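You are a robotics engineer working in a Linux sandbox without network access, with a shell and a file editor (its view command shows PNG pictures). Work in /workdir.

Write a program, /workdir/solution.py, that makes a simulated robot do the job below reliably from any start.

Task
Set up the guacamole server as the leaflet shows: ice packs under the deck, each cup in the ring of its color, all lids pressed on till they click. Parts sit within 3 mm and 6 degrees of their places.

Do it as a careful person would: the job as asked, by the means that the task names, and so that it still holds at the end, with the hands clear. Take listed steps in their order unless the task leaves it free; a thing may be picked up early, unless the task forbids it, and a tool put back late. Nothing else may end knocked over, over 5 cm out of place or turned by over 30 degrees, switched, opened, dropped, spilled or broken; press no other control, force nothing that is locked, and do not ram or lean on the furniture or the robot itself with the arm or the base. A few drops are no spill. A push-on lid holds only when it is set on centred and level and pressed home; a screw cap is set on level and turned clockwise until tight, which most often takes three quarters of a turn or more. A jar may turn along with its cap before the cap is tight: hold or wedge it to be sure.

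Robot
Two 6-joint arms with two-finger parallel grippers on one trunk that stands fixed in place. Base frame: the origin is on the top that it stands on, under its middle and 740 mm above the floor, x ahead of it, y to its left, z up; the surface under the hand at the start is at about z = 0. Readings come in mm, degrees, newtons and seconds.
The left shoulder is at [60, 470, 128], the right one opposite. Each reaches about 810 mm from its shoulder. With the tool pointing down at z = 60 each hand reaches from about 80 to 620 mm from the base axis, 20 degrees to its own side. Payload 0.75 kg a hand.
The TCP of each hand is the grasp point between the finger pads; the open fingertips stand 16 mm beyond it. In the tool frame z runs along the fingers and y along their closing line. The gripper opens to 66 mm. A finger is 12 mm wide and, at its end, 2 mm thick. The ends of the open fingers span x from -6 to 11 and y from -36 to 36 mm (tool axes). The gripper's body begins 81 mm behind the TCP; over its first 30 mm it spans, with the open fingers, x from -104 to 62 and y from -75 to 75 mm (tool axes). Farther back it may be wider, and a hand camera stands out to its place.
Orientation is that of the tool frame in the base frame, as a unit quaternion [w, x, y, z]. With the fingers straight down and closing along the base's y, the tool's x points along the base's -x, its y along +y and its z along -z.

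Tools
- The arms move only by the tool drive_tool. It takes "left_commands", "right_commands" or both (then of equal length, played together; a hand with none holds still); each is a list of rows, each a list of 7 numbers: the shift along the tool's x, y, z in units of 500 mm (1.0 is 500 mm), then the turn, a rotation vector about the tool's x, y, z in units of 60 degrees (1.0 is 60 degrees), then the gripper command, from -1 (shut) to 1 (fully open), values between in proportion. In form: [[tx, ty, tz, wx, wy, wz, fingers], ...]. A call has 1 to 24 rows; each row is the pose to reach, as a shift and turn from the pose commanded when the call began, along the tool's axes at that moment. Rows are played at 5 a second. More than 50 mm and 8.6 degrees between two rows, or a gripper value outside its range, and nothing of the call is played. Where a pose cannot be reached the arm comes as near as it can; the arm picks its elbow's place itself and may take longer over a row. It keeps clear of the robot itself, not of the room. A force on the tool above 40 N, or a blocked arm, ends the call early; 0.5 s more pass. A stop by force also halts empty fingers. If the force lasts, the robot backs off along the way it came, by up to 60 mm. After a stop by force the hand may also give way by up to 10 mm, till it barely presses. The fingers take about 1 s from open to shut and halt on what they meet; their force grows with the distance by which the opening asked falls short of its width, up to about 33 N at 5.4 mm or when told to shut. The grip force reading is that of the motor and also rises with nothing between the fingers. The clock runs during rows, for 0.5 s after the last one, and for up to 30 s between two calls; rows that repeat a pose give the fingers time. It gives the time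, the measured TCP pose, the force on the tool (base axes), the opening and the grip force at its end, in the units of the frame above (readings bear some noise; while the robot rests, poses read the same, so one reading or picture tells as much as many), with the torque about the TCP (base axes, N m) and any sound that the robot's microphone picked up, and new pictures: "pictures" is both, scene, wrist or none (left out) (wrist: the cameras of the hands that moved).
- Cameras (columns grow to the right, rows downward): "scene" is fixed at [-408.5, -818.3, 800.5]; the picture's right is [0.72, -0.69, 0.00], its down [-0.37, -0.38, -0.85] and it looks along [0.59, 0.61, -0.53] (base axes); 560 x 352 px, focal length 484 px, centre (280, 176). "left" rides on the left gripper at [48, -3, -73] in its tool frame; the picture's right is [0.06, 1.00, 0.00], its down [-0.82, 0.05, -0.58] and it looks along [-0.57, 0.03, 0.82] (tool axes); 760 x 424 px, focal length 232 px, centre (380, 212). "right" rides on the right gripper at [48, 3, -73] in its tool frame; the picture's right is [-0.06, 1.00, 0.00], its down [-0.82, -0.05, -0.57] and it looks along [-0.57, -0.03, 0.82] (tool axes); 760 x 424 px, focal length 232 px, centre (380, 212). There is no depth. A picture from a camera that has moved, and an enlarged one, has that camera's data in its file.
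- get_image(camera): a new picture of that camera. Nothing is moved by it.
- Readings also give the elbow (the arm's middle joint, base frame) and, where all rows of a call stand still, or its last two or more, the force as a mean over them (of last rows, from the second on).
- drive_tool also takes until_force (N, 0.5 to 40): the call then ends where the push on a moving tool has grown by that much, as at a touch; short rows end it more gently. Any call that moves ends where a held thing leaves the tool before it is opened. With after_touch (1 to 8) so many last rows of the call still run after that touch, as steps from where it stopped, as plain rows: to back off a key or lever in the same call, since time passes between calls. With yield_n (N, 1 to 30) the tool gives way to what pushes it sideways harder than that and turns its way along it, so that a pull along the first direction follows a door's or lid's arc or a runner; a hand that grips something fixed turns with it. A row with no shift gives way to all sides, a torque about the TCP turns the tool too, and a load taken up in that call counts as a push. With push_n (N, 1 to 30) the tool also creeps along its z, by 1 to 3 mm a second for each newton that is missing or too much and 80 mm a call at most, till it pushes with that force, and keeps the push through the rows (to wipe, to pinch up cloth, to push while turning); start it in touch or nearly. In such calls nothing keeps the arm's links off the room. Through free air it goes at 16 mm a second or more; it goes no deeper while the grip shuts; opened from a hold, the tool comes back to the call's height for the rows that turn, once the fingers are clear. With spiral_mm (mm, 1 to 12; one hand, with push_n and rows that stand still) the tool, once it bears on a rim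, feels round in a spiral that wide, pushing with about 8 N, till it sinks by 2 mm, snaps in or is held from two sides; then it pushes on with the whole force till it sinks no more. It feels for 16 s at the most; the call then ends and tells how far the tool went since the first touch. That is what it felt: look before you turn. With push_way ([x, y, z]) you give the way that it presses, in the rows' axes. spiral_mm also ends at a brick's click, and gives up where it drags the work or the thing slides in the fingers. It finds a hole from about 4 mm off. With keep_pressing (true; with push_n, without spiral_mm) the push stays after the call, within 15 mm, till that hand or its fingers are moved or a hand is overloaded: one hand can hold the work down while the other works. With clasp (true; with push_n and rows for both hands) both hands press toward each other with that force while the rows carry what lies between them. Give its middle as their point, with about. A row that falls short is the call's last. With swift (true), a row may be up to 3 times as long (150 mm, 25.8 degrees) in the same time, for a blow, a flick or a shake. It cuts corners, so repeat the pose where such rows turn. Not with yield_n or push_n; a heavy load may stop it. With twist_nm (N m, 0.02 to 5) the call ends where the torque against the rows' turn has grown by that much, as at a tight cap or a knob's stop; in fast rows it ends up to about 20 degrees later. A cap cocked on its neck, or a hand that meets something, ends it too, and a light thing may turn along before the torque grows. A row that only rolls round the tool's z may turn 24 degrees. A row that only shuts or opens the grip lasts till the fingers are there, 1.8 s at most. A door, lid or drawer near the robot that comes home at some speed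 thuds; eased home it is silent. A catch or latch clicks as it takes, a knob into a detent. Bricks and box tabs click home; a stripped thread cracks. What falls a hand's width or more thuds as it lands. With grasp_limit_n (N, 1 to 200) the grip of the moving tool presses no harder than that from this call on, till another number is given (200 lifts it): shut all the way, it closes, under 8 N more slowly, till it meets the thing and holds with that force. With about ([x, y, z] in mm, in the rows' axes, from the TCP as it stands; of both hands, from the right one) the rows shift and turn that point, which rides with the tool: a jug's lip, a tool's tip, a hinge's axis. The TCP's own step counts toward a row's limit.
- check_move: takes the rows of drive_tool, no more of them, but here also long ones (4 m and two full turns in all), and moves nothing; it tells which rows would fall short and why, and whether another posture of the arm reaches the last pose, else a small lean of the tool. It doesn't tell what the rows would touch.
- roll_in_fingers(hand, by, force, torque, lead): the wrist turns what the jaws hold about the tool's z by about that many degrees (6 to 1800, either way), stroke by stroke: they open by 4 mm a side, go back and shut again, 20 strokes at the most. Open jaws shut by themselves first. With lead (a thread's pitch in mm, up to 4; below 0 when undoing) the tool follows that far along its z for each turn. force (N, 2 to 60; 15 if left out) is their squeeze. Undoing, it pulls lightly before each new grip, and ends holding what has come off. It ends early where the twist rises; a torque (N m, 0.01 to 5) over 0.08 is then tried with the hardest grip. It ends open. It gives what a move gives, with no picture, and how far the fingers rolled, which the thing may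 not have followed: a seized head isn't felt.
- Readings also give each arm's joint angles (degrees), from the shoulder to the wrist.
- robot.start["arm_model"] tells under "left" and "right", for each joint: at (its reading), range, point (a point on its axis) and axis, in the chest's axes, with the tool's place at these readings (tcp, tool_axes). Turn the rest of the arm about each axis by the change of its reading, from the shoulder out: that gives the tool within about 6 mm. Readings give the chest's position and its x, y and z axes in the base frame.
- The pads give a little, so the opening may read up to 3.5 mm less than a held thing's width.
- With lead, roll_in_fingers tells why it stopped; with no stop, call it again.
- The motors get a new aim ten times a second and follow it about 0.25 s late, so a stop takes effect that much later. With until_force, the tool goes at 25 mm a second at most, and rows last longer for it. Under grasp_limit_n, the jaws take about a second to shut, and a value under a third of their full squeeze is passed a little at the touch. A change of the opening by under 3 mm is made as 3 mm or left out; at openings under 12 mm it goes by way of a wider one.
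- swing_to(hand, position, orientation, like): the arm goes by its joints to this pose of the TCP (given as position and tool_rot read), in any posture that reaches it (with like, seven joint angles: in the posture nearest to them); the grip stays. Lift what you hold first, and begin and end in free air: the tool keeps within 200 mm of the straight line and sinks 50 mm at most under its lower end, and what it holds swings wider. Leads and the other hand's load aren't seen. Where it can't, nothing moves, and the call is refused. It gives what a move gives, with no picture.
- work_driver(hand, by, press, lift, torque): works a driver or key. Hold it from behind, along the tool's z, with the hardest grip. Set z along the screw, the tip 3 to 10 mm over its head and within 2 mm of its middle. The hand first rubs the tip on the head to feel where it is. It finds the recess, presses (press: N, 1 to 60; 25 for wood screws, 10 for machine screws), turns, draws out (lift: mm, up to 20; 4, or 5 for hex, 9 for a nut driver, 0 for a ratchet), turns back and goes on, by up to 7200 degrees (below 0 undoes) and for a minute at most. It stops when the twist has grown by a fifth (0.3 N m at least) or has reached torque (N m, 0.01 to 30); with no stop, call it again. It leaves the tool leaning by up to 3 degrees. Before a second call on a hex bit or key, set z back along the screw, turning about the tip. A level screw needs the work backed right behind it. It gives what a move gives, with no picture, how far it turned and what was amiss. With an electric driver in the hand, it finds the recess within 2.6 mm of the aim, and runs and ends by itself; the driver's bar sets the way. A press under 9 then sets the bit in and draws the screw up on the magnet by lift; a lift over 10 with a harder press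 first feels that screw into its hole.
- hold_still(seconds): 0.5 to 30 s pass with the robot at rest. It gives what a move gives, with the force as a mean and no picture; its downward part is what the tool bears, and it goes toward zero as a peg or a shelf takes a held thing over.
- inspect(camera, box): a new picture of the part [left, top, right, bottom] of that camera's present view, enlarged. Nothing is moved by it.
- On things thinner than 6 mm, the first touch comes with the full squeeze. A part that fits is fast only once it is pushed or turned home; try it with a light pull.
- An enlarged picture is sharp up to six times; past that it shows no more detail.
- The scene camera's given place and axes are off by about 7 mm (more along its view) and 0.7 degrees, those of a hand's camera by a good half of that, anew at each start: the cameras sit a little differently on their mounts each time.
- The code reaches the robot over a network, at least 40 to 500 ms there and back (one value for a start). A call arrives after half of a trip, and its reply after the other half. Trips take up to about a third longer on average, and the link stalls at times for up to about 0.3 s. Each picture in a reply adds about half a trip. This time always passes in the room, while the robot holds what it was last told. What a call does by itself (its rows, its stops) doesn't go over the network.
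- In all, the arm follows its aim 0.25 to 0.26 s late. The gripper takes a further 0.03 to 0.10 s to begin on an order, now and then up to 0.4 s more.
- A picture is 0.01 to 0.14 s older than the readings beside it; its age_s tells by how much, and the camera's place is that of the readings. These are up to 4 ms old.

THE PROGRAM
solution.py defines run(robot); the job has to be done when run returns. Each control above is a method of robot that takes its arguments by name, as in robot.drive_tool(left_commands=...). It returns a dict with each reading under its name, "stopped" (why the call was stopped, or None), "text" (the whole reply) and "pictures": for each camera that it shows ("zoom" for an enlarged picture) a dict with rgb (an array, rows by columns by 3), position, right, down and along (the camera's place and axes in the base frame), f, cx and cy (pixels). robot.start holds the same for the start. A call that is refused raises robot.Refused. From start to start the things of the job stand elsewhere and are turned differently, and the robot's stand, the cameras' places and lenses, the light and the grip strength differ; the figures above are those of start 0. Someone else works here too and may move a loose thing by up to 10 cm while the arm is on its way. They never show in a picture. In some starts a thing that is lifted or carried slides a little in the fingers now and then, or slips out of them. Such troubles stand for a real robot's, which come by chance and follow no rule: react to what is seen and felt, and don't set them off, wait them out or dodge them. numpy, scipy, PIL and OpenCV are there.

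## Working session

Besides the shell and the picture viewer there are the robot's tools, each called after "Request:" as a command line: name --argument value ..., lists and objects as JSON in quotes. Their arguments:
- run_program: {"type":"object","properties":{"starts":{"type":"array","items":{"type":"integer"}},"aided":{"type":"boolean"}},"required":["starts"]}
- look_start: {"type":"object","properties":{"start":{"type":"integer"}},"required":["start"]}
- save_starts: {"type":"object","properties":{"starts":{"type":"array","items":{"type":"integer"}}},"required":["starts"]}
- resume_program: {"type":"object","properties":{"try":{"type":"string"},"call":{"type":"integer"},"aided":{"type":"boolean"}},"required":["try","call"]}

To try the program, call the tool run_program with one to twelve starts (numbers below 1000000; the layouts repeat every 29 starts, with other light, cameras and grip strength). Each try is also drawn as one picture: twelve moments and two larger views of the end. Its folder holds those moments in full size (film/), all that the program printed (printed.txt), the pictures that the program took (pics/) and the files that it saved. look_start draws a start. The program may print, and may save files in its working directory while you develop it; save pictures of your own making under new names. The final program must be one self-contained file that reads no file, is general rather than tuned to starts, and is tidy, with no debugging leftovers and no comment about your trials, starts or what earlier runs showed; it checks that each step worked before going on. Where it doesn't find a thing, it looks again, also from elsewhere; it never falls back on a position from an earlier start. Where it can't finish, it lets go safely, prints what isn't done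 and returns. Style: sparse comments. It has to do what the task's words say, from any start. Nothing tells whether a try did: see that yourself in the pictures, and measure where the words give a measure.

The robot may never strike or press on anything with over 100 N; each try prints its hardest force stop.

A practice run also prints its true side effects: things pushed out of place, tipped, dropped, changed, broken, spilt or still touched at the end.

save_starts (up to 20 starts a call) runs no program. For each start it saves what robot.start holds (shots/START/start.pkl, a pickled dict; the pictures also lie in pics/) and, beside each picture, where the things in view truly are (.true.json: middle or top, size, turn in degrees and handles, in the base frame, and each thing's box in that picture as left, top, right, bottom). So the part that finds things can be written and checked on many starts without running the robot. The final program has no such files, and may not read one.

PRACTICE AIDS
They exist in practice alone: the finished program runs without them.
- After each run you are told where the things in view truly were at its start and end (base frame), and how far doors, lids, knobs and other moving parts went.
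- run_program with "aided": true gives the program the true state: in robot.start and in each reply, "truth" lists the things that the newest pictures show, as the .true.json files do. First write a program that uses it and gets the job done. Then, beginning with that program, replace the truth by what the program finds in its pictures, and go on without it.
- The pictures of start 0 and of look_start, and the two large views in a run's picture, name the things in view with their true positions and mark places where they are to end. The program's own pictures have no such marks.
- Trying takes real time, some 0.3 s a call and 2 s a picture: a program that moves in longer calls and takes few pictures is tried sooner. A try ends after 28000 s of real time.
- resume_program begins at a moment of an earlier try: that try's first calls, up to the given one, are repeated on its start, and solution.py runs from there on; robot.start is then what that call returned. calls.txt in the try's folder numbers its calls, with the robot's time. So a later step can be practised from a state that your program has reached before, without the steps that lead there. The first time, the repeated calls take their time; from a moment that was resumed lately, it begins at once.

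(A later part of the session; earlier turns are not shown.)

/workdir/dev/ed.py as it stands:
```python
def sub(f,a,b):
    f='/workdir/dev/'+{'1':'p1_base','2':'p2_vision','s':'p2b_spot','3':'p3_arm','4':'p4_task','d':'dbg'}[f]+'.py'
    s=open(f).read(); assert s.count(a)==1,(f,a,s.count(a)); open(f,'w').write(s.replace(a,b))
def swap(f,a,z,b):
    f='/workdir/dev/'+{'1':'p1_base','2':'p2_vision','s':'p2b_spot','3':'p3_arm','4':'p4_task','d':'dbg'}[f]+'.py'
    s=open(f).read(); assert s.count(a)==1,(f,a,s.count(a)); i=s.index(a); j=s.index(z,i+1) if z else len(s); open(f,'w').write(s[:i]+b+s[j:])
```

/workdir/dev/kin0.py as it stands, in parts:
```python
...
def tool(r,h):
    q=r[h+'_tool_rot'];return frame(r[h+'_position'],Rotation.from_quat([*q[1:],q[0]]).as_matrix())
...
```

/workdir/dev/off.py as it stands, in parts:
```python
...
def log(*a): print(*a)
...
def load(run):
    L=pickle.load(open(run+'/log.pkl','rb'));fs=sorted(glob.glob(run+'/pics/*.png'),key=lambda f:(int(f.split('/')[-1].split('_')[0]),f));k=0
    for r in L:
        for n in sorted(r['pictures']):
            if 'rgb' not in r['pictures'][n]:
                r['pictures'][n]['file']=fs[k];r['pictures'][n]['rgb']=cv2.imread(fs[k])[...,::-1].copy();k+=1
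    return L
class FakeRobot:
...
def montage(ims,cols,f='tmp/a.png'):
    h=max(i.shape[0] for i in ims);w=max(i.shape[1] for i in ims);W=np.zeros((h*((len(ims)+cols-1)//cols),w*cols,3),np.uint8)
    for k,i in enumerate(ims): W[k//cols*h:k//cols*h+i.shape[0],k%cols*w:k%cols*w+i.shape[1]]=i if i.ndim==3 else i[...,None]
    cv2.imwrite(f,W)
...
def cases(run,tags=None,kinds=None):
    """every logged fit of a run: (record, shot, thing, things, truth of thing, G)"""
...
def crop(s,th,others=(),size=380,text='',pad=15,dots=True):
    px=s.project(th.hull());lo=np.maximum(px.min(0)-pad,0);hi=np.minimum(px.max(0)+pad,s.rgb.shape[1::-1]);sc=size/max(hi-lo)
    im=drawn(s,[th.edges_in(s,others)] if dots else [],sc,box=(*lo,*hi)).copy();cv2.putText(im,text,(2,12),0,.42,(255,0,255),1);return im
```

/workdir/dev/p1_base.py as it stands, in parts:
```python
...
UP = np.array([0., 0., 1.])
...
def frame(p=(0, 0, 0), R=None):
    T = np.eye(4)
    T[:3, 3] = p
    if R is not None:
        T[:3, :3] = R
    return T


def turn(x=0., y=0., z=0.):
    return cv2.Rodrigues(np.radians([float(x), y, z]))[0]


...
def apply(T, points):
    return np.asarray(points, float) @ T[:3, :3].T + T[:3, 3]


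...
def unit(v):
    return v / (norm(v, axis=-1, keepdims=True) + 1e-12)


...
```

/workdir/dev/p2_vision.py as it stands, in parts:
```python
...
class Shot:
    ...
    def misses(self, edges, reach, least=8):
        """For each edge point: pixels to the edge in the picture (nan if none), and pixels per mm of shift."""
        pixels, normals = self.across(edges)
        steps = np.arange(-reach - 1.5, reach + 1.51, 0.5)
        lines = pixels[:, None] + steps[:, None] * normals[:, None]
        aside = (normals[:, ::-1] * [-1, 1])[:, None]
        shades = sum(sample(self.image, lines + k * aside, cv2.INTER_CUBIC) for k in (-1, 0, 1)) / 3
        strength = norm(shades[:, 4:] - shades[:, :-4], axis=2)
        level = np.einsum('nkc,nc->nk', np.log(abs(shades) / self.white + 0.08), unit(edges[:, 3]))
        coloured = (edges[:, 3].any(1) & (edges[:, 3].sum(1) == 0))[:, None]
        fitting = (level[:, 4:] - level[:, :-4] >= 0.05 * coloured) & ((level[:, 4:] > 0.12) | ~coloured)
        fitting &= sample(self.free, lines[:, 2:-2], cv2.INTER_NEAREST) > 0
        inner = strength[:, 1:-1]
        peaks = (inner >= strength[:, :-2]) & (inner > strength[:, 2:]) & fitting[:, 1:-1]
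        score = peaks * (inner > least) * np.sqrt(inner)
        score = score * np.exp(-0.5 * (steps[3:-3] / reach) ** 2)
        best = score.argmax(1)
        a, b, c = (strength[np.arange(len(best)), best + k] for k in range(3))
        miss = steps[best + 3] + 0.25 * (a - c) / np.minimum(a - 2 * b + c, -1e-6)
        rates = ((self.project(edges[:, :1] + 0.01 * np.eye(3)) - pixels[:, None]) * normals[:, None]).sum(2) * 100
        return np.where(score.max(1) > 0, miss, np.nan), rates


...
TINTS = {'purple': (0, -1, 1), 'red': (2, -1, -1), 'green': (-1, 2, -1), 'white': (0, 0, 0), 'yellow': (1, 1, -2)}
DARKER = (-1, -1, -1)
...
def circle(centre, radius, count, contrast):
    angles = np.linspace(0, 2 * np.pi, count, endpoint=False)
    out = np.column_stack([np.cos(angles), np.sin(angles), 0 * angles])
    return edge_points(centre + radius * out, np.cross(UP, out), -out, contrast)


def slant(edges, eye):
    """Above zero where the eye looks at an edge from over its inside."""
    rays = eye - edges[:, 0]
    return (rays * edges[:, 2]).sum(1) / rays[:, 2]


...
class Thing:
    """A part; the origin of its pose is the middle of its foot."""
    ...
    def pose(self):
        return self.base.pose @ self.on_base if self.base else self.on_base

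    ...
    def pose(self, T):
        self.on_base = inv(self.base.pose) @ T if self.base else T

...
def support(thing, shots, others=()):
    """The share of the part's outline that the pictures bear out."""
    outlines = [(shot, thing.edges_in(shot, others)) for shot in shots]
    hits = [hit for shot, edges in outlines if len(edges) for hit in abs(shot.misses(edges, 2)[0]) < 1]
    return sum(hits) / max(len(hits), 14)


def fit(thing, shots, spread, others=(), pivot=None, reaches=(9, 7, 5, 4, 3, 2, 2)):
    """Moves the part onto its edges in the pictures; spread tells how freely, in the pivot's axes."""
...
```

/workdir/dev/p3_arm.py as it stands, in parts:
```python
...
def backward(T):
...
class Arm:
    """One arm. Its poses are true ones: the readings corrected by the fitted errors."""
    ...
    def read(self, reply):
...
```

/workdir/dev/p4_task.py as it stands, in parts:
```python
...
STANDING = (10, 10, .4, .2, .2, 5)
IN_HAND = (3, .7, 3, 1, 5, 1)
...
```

```bash
cd /workdir && sed -n '/^\[33[0-9] /p;/^\[34[0-9] /p;/^\[35[0-2] /p' runs/020_start0/log.txt | tr -s ' ' | cut -c1-140; echo; sed -n '/^\[15[6-9] /p;/^\[16[0-9] /p' runs/020_start4/log.txt | tr -s ' '| cut -c1-140; rm -f tmp/a.png; cat > tmp/t5.py <<'E'
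exec(open('dev/off.py').read())
ims=[]
for run,ids in (('020_start3',[136,138,186,188,315]),('020_start4',[277,285,321,163]),('020_start2',[268])):
  for f,s,th,things,t in cases('runs/'+run,['in hand','locate']):
    if f['i'] in ids: ims.append(crop(s,th,things if f['tag']!='in hand' else (),size=330,text=f"{f['i']} {f['tag']} {f['share']:.2f}"))
montage(ims,5)
E
python tmp/t5.py
```

```text
[331 663s] locate lid 0.78 [-0.1 0.8 0. -0. -0. 0. ] err [-1.1 -0.2 -0.5] tilt 0 0.0
[333 666s] miss 28.7 [-0.99 -0.03 -1.13 0.13 0.06 0.1 ] [0.3 0.1 5.7]
[334 668s] miss 16.7 [ 0.33 -0.73 -0.27 -0.21 -0.05 -0.14] [1.5 1.3 4. ]
[335 670s] miss 4 [-0.37 0.43 -0.93 -0.05 -0.06 -0.04] [1.3 0.8 5.9]
[336 672s] miss 0 [-0.58 0.15 -1.34 -0.2 -0.04 0.12] [ 0.9 -0.2 9.5]
[337 674s] gripped lid 14.2 [ 0.98 0.02 1.24 0.18 -0.12 -0.12]
[338 675s] TRUE in hand lid [ 1.1 -0.4 17. ] tilt 0 [231.0, -291.0, 26.0] w 14.2
[340 677s] in hand lid 0.77 [ 0.6 -0. -1. -0. 0.2 -0. ] err [-1. -0.8 1.3] tilt 0 0.4
[340 677s] route right 3.88 [219.42 60.66 131.84] [ 225.26 -113.67 155. ]
[342 683s] in hand lid 0.33 [-0.2 -0.4 0.5 0. 0.1 -0. ] err [ 0.4 -0.3 -0.5] tilt 2 1.5
[342 683s] base deck 0.87 [-0.1 -0.3 -0.2 0. -0. 0.1] err [ 0.1 -0.7 -1.4] tilt 0 0.1
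[343 685s] miss 25 [ 1.02 -0.31 -5.22 -0.35 0.05 -0.06] [ 5.3 19.2 7.6]
[344 686s] route right 3.75 [219.33 60.39 131.62] [219.33 60.39 150. ]
[346 689s] in hand lid 0.27 [-1.2 0.2 1.1 -0. -0.1 0. ] err [-0.1 1.1 -2. ] tilt 2 1.6
[346 689s] base deck 0.87 [-0.2 0.1 -0. 0. 0. -0. ] err [-0.1 -0.6 -1.4] tilt 0 0.0
[347 691s] miss 25 [ 0.22 -0.77 -6.46 -0.63 0.28 -0.08] [ 3.3 12.9 4.6]
[348 692s] route right 3.75 [219.13 60.47 131.58] [219.13 60.47 150. ]
[350 694s] in hand lid 0.35 [-0.6 0.2 0.6 -0. -0.1 0. ] err [-0.7 0.1 -1.1] tilt 1 1.4
[350 694s] base deck 0.85 [-0. 0.1 0. 0. 0. 0.1] err [-0.1 -0.5 -1.4] tilt 0 0.0
[351 696s] miss 25 [ 1.45 -0.74 -4.83 -0.18 0.05 0. ] [ 5.7 20.2 8. ]
[352 697s] route right 3.75 [219.17 60.57 131.62] [219.21 59.92 150. ]

[156 307s] TRUE in hand red cup [-8.6 -0. 24.7] tilt 0 [332.0, -347.0, 57.0] w 55.8
[158 309s] in hand red cup 1.0 [ 3. -0. 1.1 0. 3.8 0. ] err [-1.4 -1.6 1.1] tilt 0 4.1
[158 309s] route right 3.95 [349.65 95.54 134.83] [ 342.6 -123.6 155. ]
[161 317s] in hand red cup 0.92 [ 0.6 -0.1 0.2 0.1 1. 0. ] err [-0.3 2. 1. ] tilt 4 0.8
[161 317s] base deck 0.98 [-0.2 0.8 -0.1 0.1 -0. -0.1] err [-0.4 0.3 -0.2] tilt 0 0.1
[162 319s] TRUE SLIDE red cup [-6.2 -0.7 24.8] tilt 5 [353.0, 99.0, 90.0] w 55.8
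[162 319s] miss 44 [-0.7 2.52 5.77 0.52 -0.19 0.13] [3.2 5.7 2.8]
[163 320s] miss 37 [-1.35 0.49 -4.43 -0.06 0.09 -0.06] [ 7.1 10.8 0.2]
[164 321s] miss 31 [-0.45 1.57 3.02 0.28 -0.31 0.32] [12.3 20.9 0.3]
[167 326s] down red cup [-0.4 0. -0.5 0.1 0.1 -0.1] F [-6. -9.4 5.9]
```

View /workdir/tmp/a.png

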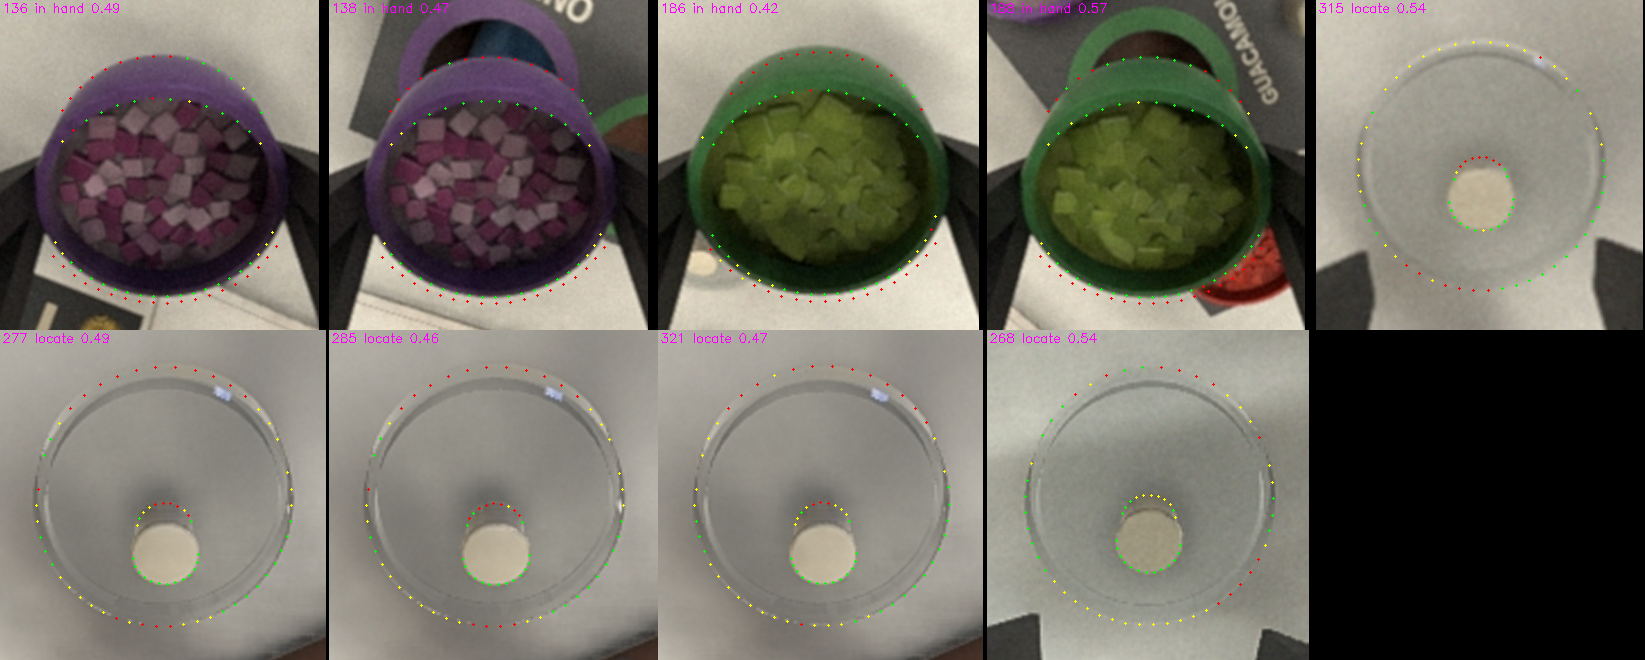

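```bash
cd /workdir && cat > tmp/t7.py <<'E'
exec(open('dev/off.py').read())
def track(run):
    L=pickle.load(open(run+'/log.pkl','rb'));arms={h:Arm(FakeRobot(L),h) for h in('left','right')};cmd={h:a.read_pose for h,a in arms.items()}
    for i,r in enumerate(L):
        n,k=r['call']
        for h,a in arms.items():
            if n=='swing_to' and k['hand']==h:
                w,*v=k['orientation'];cmd[h]=frame(k['position'],turn(*(unit(np.array(v))*2*np.degrees(np.arctan2(norm(v),w)))))
            if h+'_commands' in k:
                rows=np.array(k[h+'_commands']);cmd[h]=cmd[h]@frame(rows[-1,:3]*500,turn(*rows[-1,3:6]*60));a.read(r)
                yield i,h,len(rows),backward(frame(-a.shoulder)@cmd[h]),a.q.copy(),cmd[h],a.read_pose,r
if __name__=='__main__':
  for run,rg in(('runs/020_start0',range(341,348)),('runs/020_start4',range(160,168))):
    for i,h,n,qc,q,C,P,r in track(run):
        if i in rg: print(i,n,round(r['time_s'],1),qc.round(1),(q-qc).round(2),C[2,3].round(1),P[2,3],r[h+'_joint angles'][1:4])
E
python tmp/t7.py
```

```text
341 18 682.1 [72.9 42.1 40.   1.1 94.6  2.1] [ 0.02  1.08 -0.31 -0.24  0.63 -0.1 ] 152.4 143.5 [43.3, 0.0, 39.4]
342 1 683.1 [72.9 42.1 40.   1.1 94.6  2.1] [ 0.03  1.01 -0.11 -0.24  0.49 -0.1 ] 152.4 143.1 [43.3, 0.0, 39.5]
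343 6 685.3 [72.8 41.6 43.5  1.  91.5  1.8] [ 0.07  1.49 -0.22 -0.03  0.49  0.24] 138.2 124.9 [43.2, 0.0, 43.2]
344 1 686.4 [72.8 41.6 44.8  1.  90.3  1.7] [ 0.06  0.65  0.18 -0.02  0.19  0.24] 132.2 124.9 [42.4, 0.0, 44.8]
345 2 687.7 [72.8 42.  40.3  1.  94.4  2. ] [ 0.05  0.91  0.93 -0.02 -0.25 -0.03] 152.2 138.4 [43.0, 0.0, 40.9]
346 1 688.8 [72.8 42.  40.3  1.  94.4  2. ] [ 0.05  0.9   0.99 -0.02 -0.29 -0.03] 152.2 138.2 [43.0, 0.0, 41.0]
347 6 690.9 [72.8 41.6 43.5  1.1 91.5  2. ] [ 0.06  1.27 -0.05 -0.25  0.2   0.02] 138.2 126.1 [43.0, 0.0, 43.4]
160 9 315.9 [ 59.   46.5  35.9  12.2  73.8 145.7] [ 0.08  2.45 -0.6  -0.08  0.77  0.01] 152.5 128.2 [49.1, 0.0, 35.0]
161 1 316.8 [ 59.   46.5  35.9  12.2  73.8 145.7] [ 0.08  2.52 -0.42 -0.04  0.75  0.06] 152.5 126.3 [49.1, 0.0, 35.4]
162 6 318.7 [ 59.3  48.9  36.8  11.2  72.8 146. ] [-0.24  0.49  1.03  0.1  -0.24 -0.12] 120.0 108.2 [49.5, 0.0, 37.8]
163 2 319.7 [ 59.2  47.1  38.1  11.9  71.4 145.4] [-0.14  2.2  -0.6  -0.44  0.93  0.24] 133.4 111.3 [49.5, 0.0, 37.3]
164 2 320.8 [ 59.2  47.   39.8  12.2  70.  145.1] [-0.12  2.25  0.37 -0.54  0.32  0.46] 126.1 97.9 [49.4, 0.0, 40.0]
165 6 322.6 [ 59.2  47.4  42.5  12.6  67.2 144.2] [-0.08  1.78  0.05 -0.59  0.29  0.43] 108.3 87.4 [49.3, 0.0, 42.4]
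166 6 324.5 [ 59.2  49.   45.   12.9  64.5 143.5] [-0.1   0.4   0.29 -0.06 -0.08  0.01] 77.5 71.2 [49.5, 0.0, 45.2]
167 3 325.7 [ 59.2  49.7  45.4  11.7  65.  143.5] [-0.01 -0.28 -0.03  0.63 -0.43  0.42] 65.2 69.4 [49.6, 0.0, 45.2]
```

```bash
cd /workdir && cat > tmp/t8.py <<'E'
__name__='x';exec(open('tmp/t7.py').read())
import re
def nums(s): return np.array([float(x) for x in re.findall(r'-?\d+\.?\d*',s)])
R=[]
for run in sorted(sum([glob.glob(f'runs/{p}*') for p in sys.argv[1:]],[])):
    T={i:(qc,q) for i,h,n,qc,q,C,P,r in track(run)};k=0;last=-5
    for l in open(run+'/log.txt'):
        if ' miss ' in l:
            v=nums(l);i=int(v[0]);k=k+1 if i==last+1 else 0;last=i
            R.append([k,*T[i][1][1:3],*v[3:6],v[11],*(T[i][1]-T[i][0])[[1,2,4]]])
R=np.array(R)
for lo,hi in((0,42),(42,48),(48,55),(55,65),(65,85),(85,110),(110,180)):
    m=(R[:,2]>=lo)&(R[:,2]<hi);a=R[m&(R[:,0]==0)];b=R[m&(R[:,0]>=2)]
    if len(a) and len(b): print(lo,hi,m.sum(),'first',np.sqrt((a[:,3:6]**2).mean(0)),'late',np.sqrt((b[:,3:6]**2).mean(0)),'meanz',b[:,5].mean().round(1),'Fz',np.percentile(R[m,6],[5,50,95,100]),'dev',R[m,7:].mean(0))
E
python tmp/t8.py 019 020
```

```text
0 42 27 first [1.29 1.07 4.15] late [0.38 0.65 2.41] meanz 1.2 Fz [-0.68  2.5   8.29 15.1 ] dev [ 1.67 -0.11  0.39]
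42 48 74 first [0.81 0.77 3.76] late [0.45 0.76 1.8 ] meanz 0.5 Fz [ 0.19  3.4  11.73 14.9 ] dev [ 1.27 -0.11  0.39]
48 55 44 first [0.7  0.64 2.5 ] late [0.47 0.66 2.89] meanz 0.8 Fz [-0.34  3.05  4.47  4.9 ] dev [ 0.96 -0.06  0.32]
55 65 42 first [0.86 0.6  1.81] late [0.49 0.47 1.36] meanz 0.3 Fz [0.91 3.3  4.88 8.  ] dev [0.58 0.06 0.2 ]
65 85 107 first [0.9  0.82 0.96] late [0.45 0.43 0.81] meanz -0.3 Fz [2.3 3.7 4.8 6.6] dev [ 0.5  -0.09  0.32]
85 110 143 first [0.81 0.67 0.99] late [0.55 0.5  0.77] meanz -0.5 Fz [ 2.21  4.    6.32 10.6 ] dev [ 0.29 -0.03  0.25]
110 180 107 first [0.67 0.54 1.16] late [0.52 0.43 0.83] meanz -0.5 Fz [ 3.23  4.4  10.77 28.4 ] dev [ 0.11 -0.05  0.25]
```

```bash
cd /workdir && cat > tmp/t9.py <<'E'
exec(open('dev/off.py').read())
C=[c for run in sorted(glob.glob('runs/019*')+glob.glob('runs/020*')) for c in cases(run,['locate','in hand','sits'],['cup','lid'])]
seen=set();D=[]
for c in C:
    key=(c[0]['run'],c[0]['tag'],c[0]['k'],c[2].pose[2,3]>70)
    if key not in seen and c[4]: seen.add(key);D.append(c)
def cup(ro=28.1,rm=25.6,ms=.1,ft=False):
    def f(self,eye):
        rim, band = (circle((0, 0, z), ro, 48, TINTS[self.colour]) for z in (45.8, 26.3));mouth = circle((0, 0, 46), rm, 48, DARKER)
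        foot=circle((0,0,1),19.8,32,TINTS[self.colour])
        return np.vstack([rim[slant(rim, eye) > 0], band[abs(slant(band, eye) + 0.14) < 0.14], mouth[slant(mouth,eye)<ms],foot[(slant(foot,eye)<-.45)&ft]])
    return f
def lid(ro=31.5,rk=7.8,sl=0,full=False,near=-9,nk=24,pol=DARKER,far=9):
    def f(self,eye):
        top, foot = (circle((0, 0, z), radius, 48, pol) for z, radius in ((8.5, ro), (0.5, ro+.3)))
        knob, stem = (circle((0, 0, z), radius, nk, (0, 0, 0)) for z, radius in ((20.4, rk), (9, 7)))
        a,b=slant(top,eye),slant(foot,eye)
        return np.vstack([top[(a>0)&(a<far)],foot[(b<0)&(b>near)],knob[(slant(knob,eye)>0)|full],stem[slant(stem,eye)<sl]])
    return f
def ev(kind,name,f):
    Thing.outline=f;R={};rng=np.random.default_rng(0)
    for r,s,th,things,t in D:
        if th.kind!=kind: continue
        tag=r['tag']+('2' if r['tag']=='in hand' and t['mid'][2]>(90 if kind=='cup' else 70) else '')
        th.pose=frame(t['mid']+rng.normal(0,1,3)*[1,1,0],r['before'][:3,:3] if 'hand' in tag else None)@frame(-MID[kind]*UP)
        if 'hand' in tag: sh=fit(th,[s],(3,1,1,.3,.3,.3) if kind=='lid' else IN_HAND,[],s.tool@frame(10*UP))
        elif tag=='sits': sh=fit(th,[s],(3,3,3,3,3,2) if kind=='cup' else STANDING,things)
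        else: sh=fit(th,[s],STANDING,things)
        e=apply(th.pose,MID[kind]*UP)-t['mid'];u=unit((s.pose[:3,3]-t['mid'])*[1,1,0])
        R.setdefault(tag,[]).append([norm(e[:2]),e@u,e[2],sh])
    print(name.ljust(40),' | '.join(f"{k} xy {np.sqrt((np.array(v)[:,0]**2).mean()):.2f}/{np.array(v)[:,0].max():.1f} u{np.array(v)[:,1].mean():+.1f} z{np.array(v)[:,2].mean():+.1f}±{np.array(v)[:,2].std():.1f} s {np.array(v)[:,3].mean():.2f}/{np.array(v)[:,3].min():.2f}" for k,v in R.items()))
if __name__=='__main__':
  for a in sys.argv[1:]: ev(a[:3],a,eval(a))
E
python tmp/t9.py 'cup(ms=9)' 'cup()' 'cup(ms=.4)' 'cup(28.4,25.6)' 'cup(28.4,26)' 'cup(28.4,26,.4)' 'cup(28.4,26,.1,True)' 'lid()' 'lid(full=True,sl=-.35)' 'lid(full=True,sl=-.35,near=-.2)' 'lid(31.9,8,full=True,sl=-.35,near=-.2)' 'lid(31.9,8,full=True,sl=-.35,pol=(0,0,0))' 'lid(31.9,8,full=True,sl=-.35,near=-.2,nk=48)' 'lid(31.9,8,full=True,sl=-.35,near=0,far=0,nk=48)'
```

```text
cup(ms=9)                                locate xy 0.81/1.6 u+0.1 z+0.4±0.3 s 0.90/0.72 | in hand xy 1.69/3.7 u+0.8 z+1.6±1.3 s 0.69/0.26 | in hand2 xy 1.18/2.4 u+0.8 z+0.9±0.8 s 0.77/0.42 | sits xy 0.91/2.0 u+0.1 z+0.2±0.8 s 0.82/0.61
cup()                                    locate xy 0.77/1.5 u+0.1 z+0.1±0.4 s 0.86/0.42 | in hand xy 1.58/3.9 u+0.4 z+0.3±1.1 s 0.71/0.33 | in hand2 xy 1.43/3.4 u+0.5 z-0.1±1.5 s 0.73/0.45 | sits xy 1.98/3.7 u+0.5 z-1.6±2.3 s 0.77/0.56
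cup(ms=.4)                               locate xy 0.84/1.6 u+0.1 z+0.3±0.4 s 0.90/0.53 | in hand xy 1.44/3.5 u+0.4 z+0.4±1.2 s 0.75/0.33 | in hand2 xy 1.37/3.1 u+0.7 z+0.1±1.1 s 0.73/0.44 | sits xy 1.87/3.6 u+0.6 z-1.0±1.6 s 0.77/0.55
cup(28.4,25.6)                           locate xy 0.76/1.8 u-0.1 z-0.2±0.3 s 0.92/0.33 | in hand xy 1.41/3.9 u+0.1 z-0.3±0.9 s 0.72/0.31 | in hand2 xy 1.09/2.4 u+0.3 z-0.4±1.3 s 0.77/0.40 | sits xy 2.24/4.8 u+0.7 z-2.0±2.3 s 0.77/0.49
cup(28.4,26)                             locate xy 0.90/2.3 u-0.4 z-0.4±0.4 s 0.87/0.33 | in hand xy 1.59/4.0 u+0.0 z-0.3±1.1 s 0.72/0.30 | in hand2 xy 1.08/2.0 u+0.3 z-0.4±1.1 s 0.77/0.43 | sits xy 1.91/3.8 u-0.0 z-3.3±2.3 s 0.78/0.46
cup(28.4,26,.4)                          locate xy 0.96/2.3 u-0.3 z-0.6±0.3 s 0.90/0.56 | in hand xy 1.46/4.0 u-0.1 z-0.3±1.1 s 0.75/0.30 | in hand2 xy 1.04/2.0 u+0.3 z-0.4±0.9 s 0.77/0.43 | sits xy 1.72/3.2 u-0.1 z-2.9±1.4 s 0.81/0.65
cup(28.4,26,.1,True)                     locate xy 0.90/2.3 u-0.4 z-0.4±0.4 s 0.86/0.33 | in hand xy 1.53/4.0 u+0.3 z-0.1±1.1 s 0.72/0.30 | in hand2 xy 1.09/2.3 u+0.4 z-0.3±1.1 s 0.75/0.43 | sits xy 1.91/3.8 u-0.0 z-3.3±2.3 s 0.78/0.46
lid()                                    locate xy 0.85/1.3 u+0.2 z-0.1±0.2 s 0.74/0.56 | in hand xy 1.02/3.1 u-0.0 z+0.3±0.8 s 0.67/0.31 | sits xy 1.42/3.9 u-0.2 z+0.0±0.1 s 0.42/0.24 | in hand2 xy 1.28/3.2 u+0.1 z+0.1±0.8 s 0.53/0.20
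lid(full=True,sl=-.35)                   locate xy 0.85/1.4 u+0.2 z-0.0±0.2 s 0.77/0.62 | in hand xy 1.02/3.1 u-0.0 z+0.3±0.8 s 0.67/0.33 | sits xy 0.83/2.4 u+0.1 z+0.1±0.1 s 0.45/0.27 | in hand2 xy 1.26/3.2 u+0.0 z+0.1±0.7 s 0.53/0.24
lid(full=True,sl=-.35,near=-.2)          locate xy 0.87/1.4 u+0.2 z-0.0±0.2 s 0.79/0.64 | in hand xy 0.95/2.9 u+0.0 z+0.3±0.8 s 0.71/0.39 | sits xy 0.69/1.5 u+0.1 z+0.1±0.1 s 0.48/0.33 | in hand2 xy 1.30/3.5 u+0.0 z+0.1±0.7 s 0.58/0.29
lid(31.9,8,full=True,sl=-.35,near=-.2)   locate xy 0.82/1.3 u+0.1 z-0.6±0.2 s 0.77/0.57 | in hand xy 0.90/1.9 u-0.4 z-0.3±0.7 s 0.71/0.44 | sits xy 0.65/1.4 u+0.0 z-0.0±0.1 s 0.48/0.36 | in hand2 xy 1.34/3.3 u-0.4 z-0.5±0.6 s 0.56/0.24
lid(31.9,8,full=True,sl=-.35,pol=(0,0,0)) locate xy 0.83/1.5 u-0.1 z-0.7±0.3 s 0.83/0.67 | in hand xy 0.93/2.1 u-0.4 z-0.4±0.7 s 0.75/0.48 | sits xy 1.10/2.2 u+0.3 z-0.2±0.3 s 0.71/0.36 | in hand2 xy 0.92/2.0 u-0.5 z-0.7±0.5 s 0.76/0.44
lid(31.9,8,full=True,sl=-.35,near=-.2,nk=48) locate xy 0.82/1.4 u-0.0 z-0.6±0.3 s 0.81/0.68 | in hand xy 0.85/1.8 u-0.3 z-0.2±0.8 s 0.74/0.46 | sits xy 0.66/1.2 u+0.0 z-0.1±0.1 s 0.60/0.51 | in hand2 xy 1.04/2.7 u-0.3 z-0.4±0.6 s 0.63/0.30
lid(31.9,8,full=True,sl=-.35,near=0,far=0,nk=48) locate xy 0.87/1.4 u+0.1 z-0.2±0.1 s 0.93/0.77 | in hand xy 0.84/1.4 u+0.1 z+0.3±0.6 s 0.81/0.55 | sits xy 0.70/1.2 u+0.1 z-0.0±0.0 s 0.97/0.85 | in hand2 xy 0.75/1.3 u+0.2 z+0.2±0.5 s 0.78/0.37
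```

```bash
cd /workdir && rm -f tmp/a.png && cat > tmp/t10.py <<'E'
__name__='x';exec(open('tmp/t9.py').read())
ev('cup','',cup(28.3,25.6,.4))
W=sorted([(support(th,[s]),k) for k,(r,s,th,things,t) in enumerate(D) if th.kind=='cup' and r['tag']!='sits'])[:8]
ims=[]
for sh,k in W:
    r,s,th,things,t=D[k];ims.append(crop(s,th,size=400,text=f"{r['run']} {r['i']} {r['tag']} {sh:.2f} {(apply(th.pose,23*UP)-t['mid']).round(1)}"))
montage(ims,4)
E
python tmp/t10.py >/dev/null
```

```text
(no output)
```

View /workdir/tmp/a.png

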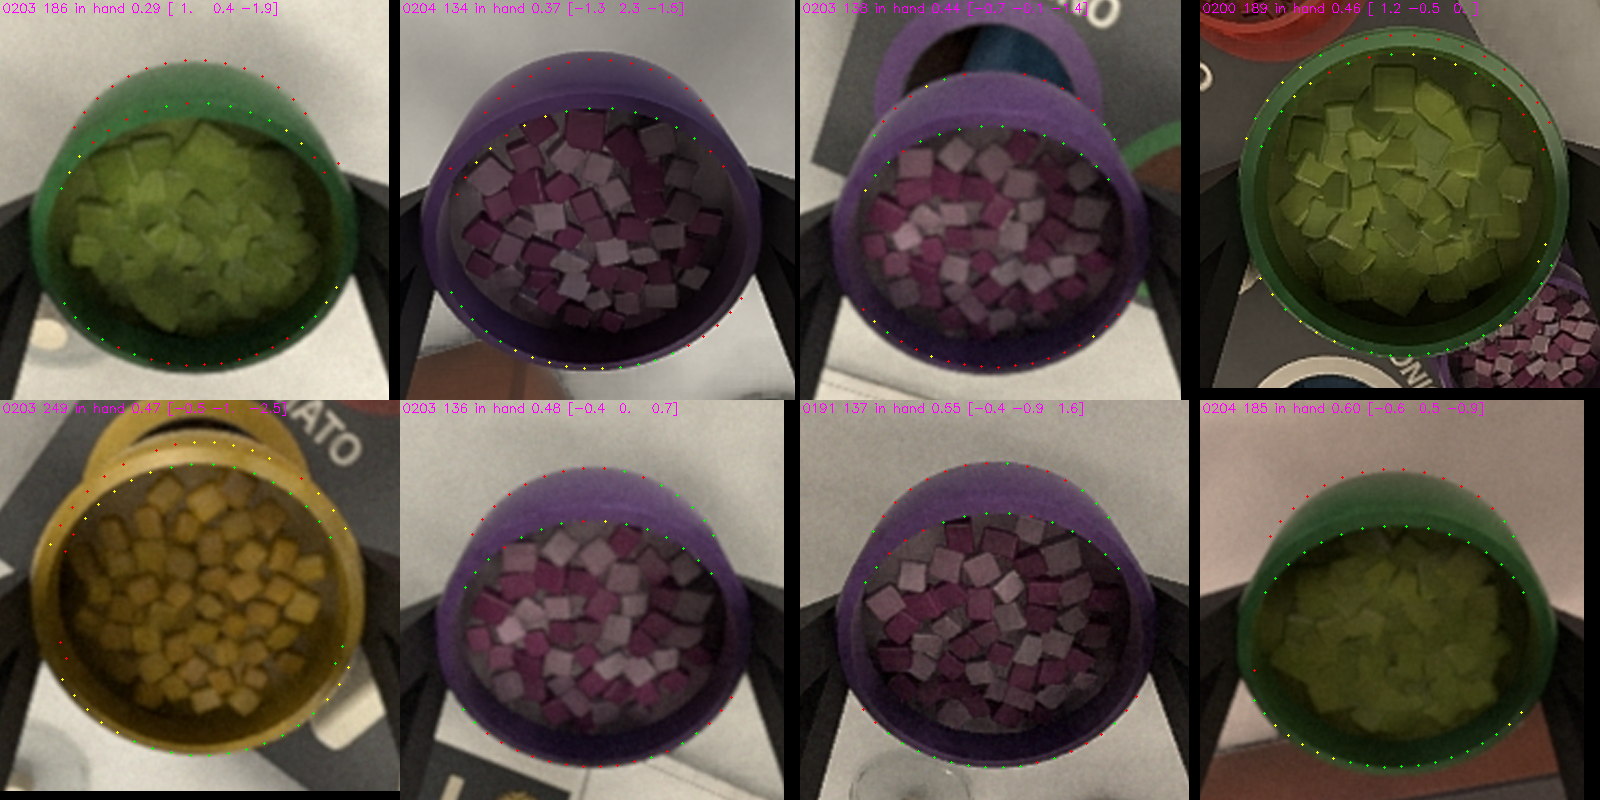

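```bash
cd /workdir && sed -i 's/def cup(ro=28.1,rm=25.6,ms=.1,ft=False):/def cup(ro=28.1,rm=25.6,ms=.1,ft=False,d=-.3):/; s/TINTS\[self.colour\])/np.add(TINTS[self.colour],d*(self.colour!="white")))/g' tmp/t9.py && python tmp/t9.py 'cup(ms=9)' 'cup(28.3,25.6,9)' 'cup(28.3,25.6,.1)' 'cup(28.3,25.6,.4)' 'cup(28.3,25.6,.7)' 'cup(28.3,25.9,.7)' 'cup(28.3,25.6,.7,True)' 'cup(28.3,25.6,.7,d=-.05)' 'cup(28.3,25.6,.7,d=-1)' 'cup(28.5,25.8,.7)' 'cup(28.3,25.6,-9)'
```

```text
cup(ms=9)                                locate xy 0.81/1.6 u+0.1 z+0.4±0.3 s 0.90/0.72 | in hand xy 1.49/3.7 u+0.8 z+1.3±1.0 s 0.78/0.30 | in hand2 xy 1.57/5.3 u+0.3 z+0.4±1.3 s 0.77/0.32 | sits xy 1.51/4.3 u+0.4 z+0.0±0.9 s 0.73/0.43
cup(28.3,25.6,9)                         locate xy 0.83/1.7 u+0.0 z+0.2±0.4 s 0.95/0.80 | in hand xy 1.17/2.8 u+0.4 z+1.1±0.7 s 0.83/0.29 | in hand2 xy 1.06/2.0 u+0.2 z+0.3±0.9 s 0.76/0.29 | sits xy 1.61/4.3 u+0.3 z-0.0±0.7 s 0.73/0.45
cup(28.3,25.6,.1)                        locate xy 0.76/1.7 u-0.0 z-0.1±0.3 s 0.93/0.38 | in hand xy 1.30/3.9 u+0.3 z+0.1±0.9 s 0.81/0.23 | in hand2 xy 1.28/2.5 u-0.0 z-0.6±1.6 s 0.80/0.40 | sits xy 2.12/4.5 u+0.6 z-3.1±2.7 s 0.75/0.58
cup(28.3,25.6,.4)                        locate xy 0.82/1.7 u+0.1 z+0.1±0.4 s 0.96/0.69 | in hand xy 1.10/2.1 u+0.4 z+0.3±0.9 s 0.88/0.71 | in hand2 xy 1.27/2.5 u+0.1 z-0.4±1.4 s 0.79/0.39 | sits xy 2.32/4.6 u+1.0 z-1.2±1.4 s 0.73/0.55
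cup(28.3,25.6,.7)                        locate xy 0.83/1.7 u+0.0 z+0.2±0.4 s 0.95/0.80 | in hand xy 1.21/2.8 u+0.3 z+0.4±0.8 s 0.84/0.29 | in hand2 xy 1.49/5.4 u-0.0 z-0.2±1.1 s 0.77/0.27 | sits xy 1.66/4.3 u+0.5 z-0.3±1.0 s 0.73/0.45
cup(28.3,25.9,.7)                        locate xy 0.90/1.9 u-0.2 z-0.3±0.3 s 0.92/0.83 | in hand xy 1.15/2.5 u+0.4 z+0.4±0.7 s 0.84/0.35 | in hand2 xy 1.19/2.6 u-0.0 z-0.4±1.0 s 0.80/0.32 | sits xy 1.59/4.1 u-0.0 z-1.8±1.0 s 0.73/0.52
cup(28.3,25.6,.7,True)                   locate xy 0.83/1.7 u+0.0 z+0.2±0.4 s 0.95/0.80 | in hand xy 1.22/2.8 u+0.6 z+0.6±0.8 s 0.85/0.29 | in hand2 xy 1.54/5.4 u+0.1 z-0.1±1.2 s 0.76/0.27 | sits xy 1.66/4.3 u+0.5 z-0.3±1.0 s 0.73/0.45
cup(28.3,25.6,.7,d=-.05)                 locate xy 0.82/1.7 u+0.0 z+0.2±0.4 s 0.95/0.80 | in hand xy 1.21/2.6 u+0.4 z+0.5±0.8 s 0.84/0.28 | in hand2 xy 1.49/5.4 u+0.2 z+0.0±1.1 s 0.78/0.41 | sits xy 1.38/3.2 u+0.4 z-0.1±1.1 s 0.82/0.48
cup(28.3,25.6,.7,d=-1)                   locate xy 0.84/1.7 u+0.0 z+0.2±0.4 s 0.94/0.80 | in hand xy 1.22/2.8 u+0.3 z+0.4±0.8 s 0.85/0.29 | in hand2 xy 1.45/5.0 u-0.1 z-0.2±1.1 s 0.76/0.30 | sits xy 1.40/4.1 u+0.3 z-0.8±1.2 s 0.68/0.44
cup(28.5,25.8,.7)                        locate xy 0.80/1.7 u-0.2 z-0.3±0.4 s 0.93/0.37 | in hand xy 1.02/2.4 u+0.2 z+0.0±0.7 s 0.88/0.72 | in hand2 xy 1.11/2.1 u-0.2 z-0.5±0.8 s 0.79/0.30 | sits xy 1.62/4.1 u+0.2 z-1.4±0.9 s 0.74/0.43
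cup(28.3,25.6,-9)                        locate xy 0.97/2.5 u+0.2 z-0.2±0.4 s 0.88/0.38 | in hand xy 1.42/4.1 u+0.2 z+0.0±1.3 s 0.89/0.43 | in hand2 xy 1.17/2.8 u-0.0 z-0.6±1.5 s 0.83/0.54 | sits xy 4.57/7.5 u+1.2 z-1.1±6.8 s 0.70/0.52
```

```bash
cd /workdir && python - <<'E'
exec(open('dev/ed.py').read())
sub('2',"+ 0.08), unit(edges[:, 3]))","+ 0.08), edges[:, 3])")
sub('2',">= 0.05 * coloured) & ((level[:, 4:] > 0.12)",">= 0.07 * coloured) & ((level[:, 4:] > 0.17)")
s=open('tmp/t9.py').read()
s=s.replace('np.add(TINTS[self.colour],d*(self.colour!="white"))','np.multiply(TINTS[self.colour],d)').replace('d=-.3','d=4')
s=s.replace("s.tool@frame(10*UP))","s.tool@frame(10*UP),eval(os.environ.get('RE','(9,7,5,4,3,2,2)')))")
open('tmp/t9.py','w').write(s)
E
RE='(18,13,9,6,4,3,2,2)' python tmp/t9.py 'cup(28.3,25.6,9,d=1)' 'cup(28.3,25.6,9,d=3)' 'cup(28.4,25.7,.4,d=3)' 'cup(28.4,25.7,.7,d=3)' 'cup(28.4,25.7,.7,d=6)' 'cup(28.4,25.7,.7,d=20)' 'cup(28.4,25.7,.55,d=6)' 'cup(28.4,25.7,.55,True,d=6)' 'lid(31.9,8,full=True,sl=-.35,near=0,far=0,nk=48)' 'lid(31.9,8.15,full=True,sl=-.35,near=0,far=0,nk=48)'
```

```text
cup(28.3,25.6,9,d=1)                     locate xy 0.83/1.7 u+0.0 z+0.2±0.4 s 0.94/0.80 | in hand xy 1.22/2.9 u+0.6 z+1.3±1.1 s 0.80/0.40 | in hand2 xy 1.02/1.6 u+0.6 z+0.7±1.0 s 0.80/0.47 | sits xy 0.92/2.2 u+0.0 z+0.0±0.7 s 0.83/0.60
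cup(28.3,25.6,9,d=3)                     locate xy 0.82/1.6 u+0.0 z+0.2±0.4 s 0.94/0.80 | in hand xy 1.08/2.1 u+0.6 z+1.0±0.7 s 0.87/0.44 | in hand2 xy 0.93/1.6 u+0.5 z+0.6±0.8 s 0.82/0.46 | sits xy 0.93/2.2 u-0.0 z+0.0±0.7 s 0.85/0.67
cup(28.4,25.7,.4,d=3)                    locate xy 0.84/1.8 u-0.1 z-0.2±0.4 s 0.96/0.77 | in hand xy 1.22/3.3 u+0.2 z+0.1±0.9 s 0.87/0.60 | in hand2 xy 1.15/2.6 u+0.4 z-0.1±1.1 s 0.84/0.49 | sits xy 2.02/4.3 u+0.6 z-1.3±1.4 s 0.80/0.55
cup(28.4,25.7,.7,d=3)                    locate xy 0.85/1.8 u-0.1 z-0.1±0.4 s 0.95/0.79 | in hand xy 1.18/3.2 u+0.2 z+0.2±0.9 s 0.86/0.60 | in hand2 xy 0.86/1.4 u+0.4 z-0.0±0.8 s 0.82/0.62 | sits xy 1.04/2.2 u+0.1 z-0.7±0.9 s 0.84/0.66
cup(28.4,25.7,.7,d=6)                    locate xy 0.85/1.8 u-0.1 z-0.1±0.4 s 0.95/0.79 | in hand xy 1.17/3.2 u+0.2 z+0.2±0.9 s 0.86/0.60 | in hand2 xy 1.32/4.9 u+0.3 z-0.1±1.3 s 0.83/0.53 | sits xy 1.01/2.3 u+0.1 z-0.7±0.9 s 0.85/0.67
cup(28.4,25.7,.7,d=20)                   locate xy 0.85/1.8 u-0.1 z-0.1±0.4 s 0.95/0.79 | in hand xy 1.17/3.2 u+0.2 z+0.2±0.9 s 0.86/0.58 | in hand2 xy 1.36/5.2 u+0.3 z-0.1±1.2 s 0.83/0.54 | sits xy 0.99/2.3 u+0.1 z-0.7±0.9 s 0.85/0.67
cup(28.4,25.7,.55,d=6)                   locate xy 0.85/1.8 u-0.1 z-0.2±0.3 s 0.96/0.85 | in hand xy 1.19/3.3 u+0.2 z+0.1±0.9 s 0.86/0.59 | in hand2 xy 1.31/4.9 u+0.3 z-0.2±1.2 s 0.81/0.53 | sits xy 1.28/3.1 u+0.3 z-1.0±1.0 s 0.85/0.67
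cup(28.4,25.7,.55,True,d=6)              locate xy 0.85/1.8 u-0.1 z-0.2±0.3 s 0.96/0.85 | in hand xy 1.07/2.0 u+0.5 z+0.3±0.9 s 0.87/0.59 | in hand2 xy 1.45/4.9 u+0.5 z-0.1±1.3 s 0.80/0.53 | sits xy 1.28/3.1 u+0.3 z-1.0±1.0 s 0.85/0.67
lid(31.9,8,full=True,sl=-.35,near=0,far=0,nk=48) locate xy 0.87/1.4 u+0.1 z-0.2±0.1 s 0.93/0.77 | in hand xy 0.84/1.4 u+0.1 z+0.3±0.6 s 0.81/0.55 | sits xy 0.70/1.2 u+0.1 z-0.0±0.0 s 0.97/0.85 | in hand2 xy 0.94/2.2 u+0.2 z+0.3±0.6 s 0.76/0.39
lid(31.9,8.15,full=True,sl=-.35,near=0,far=0,nk=48) locate xy 0.88/1.4 u+0.1 z-0.3±0.1 s 0.88/0.63 | in hand xy 0.82/1.4 u-0.0 z-0.1±0.7 s 0.79/0.53 | sits xy 0.73/1.2 u+0.1 z-0.1±0.1 s 0.98/0.90 | in hand2 xy 0.92/2.4 u+0.1 z+0.1±0.7 s 0.76/0.34
```

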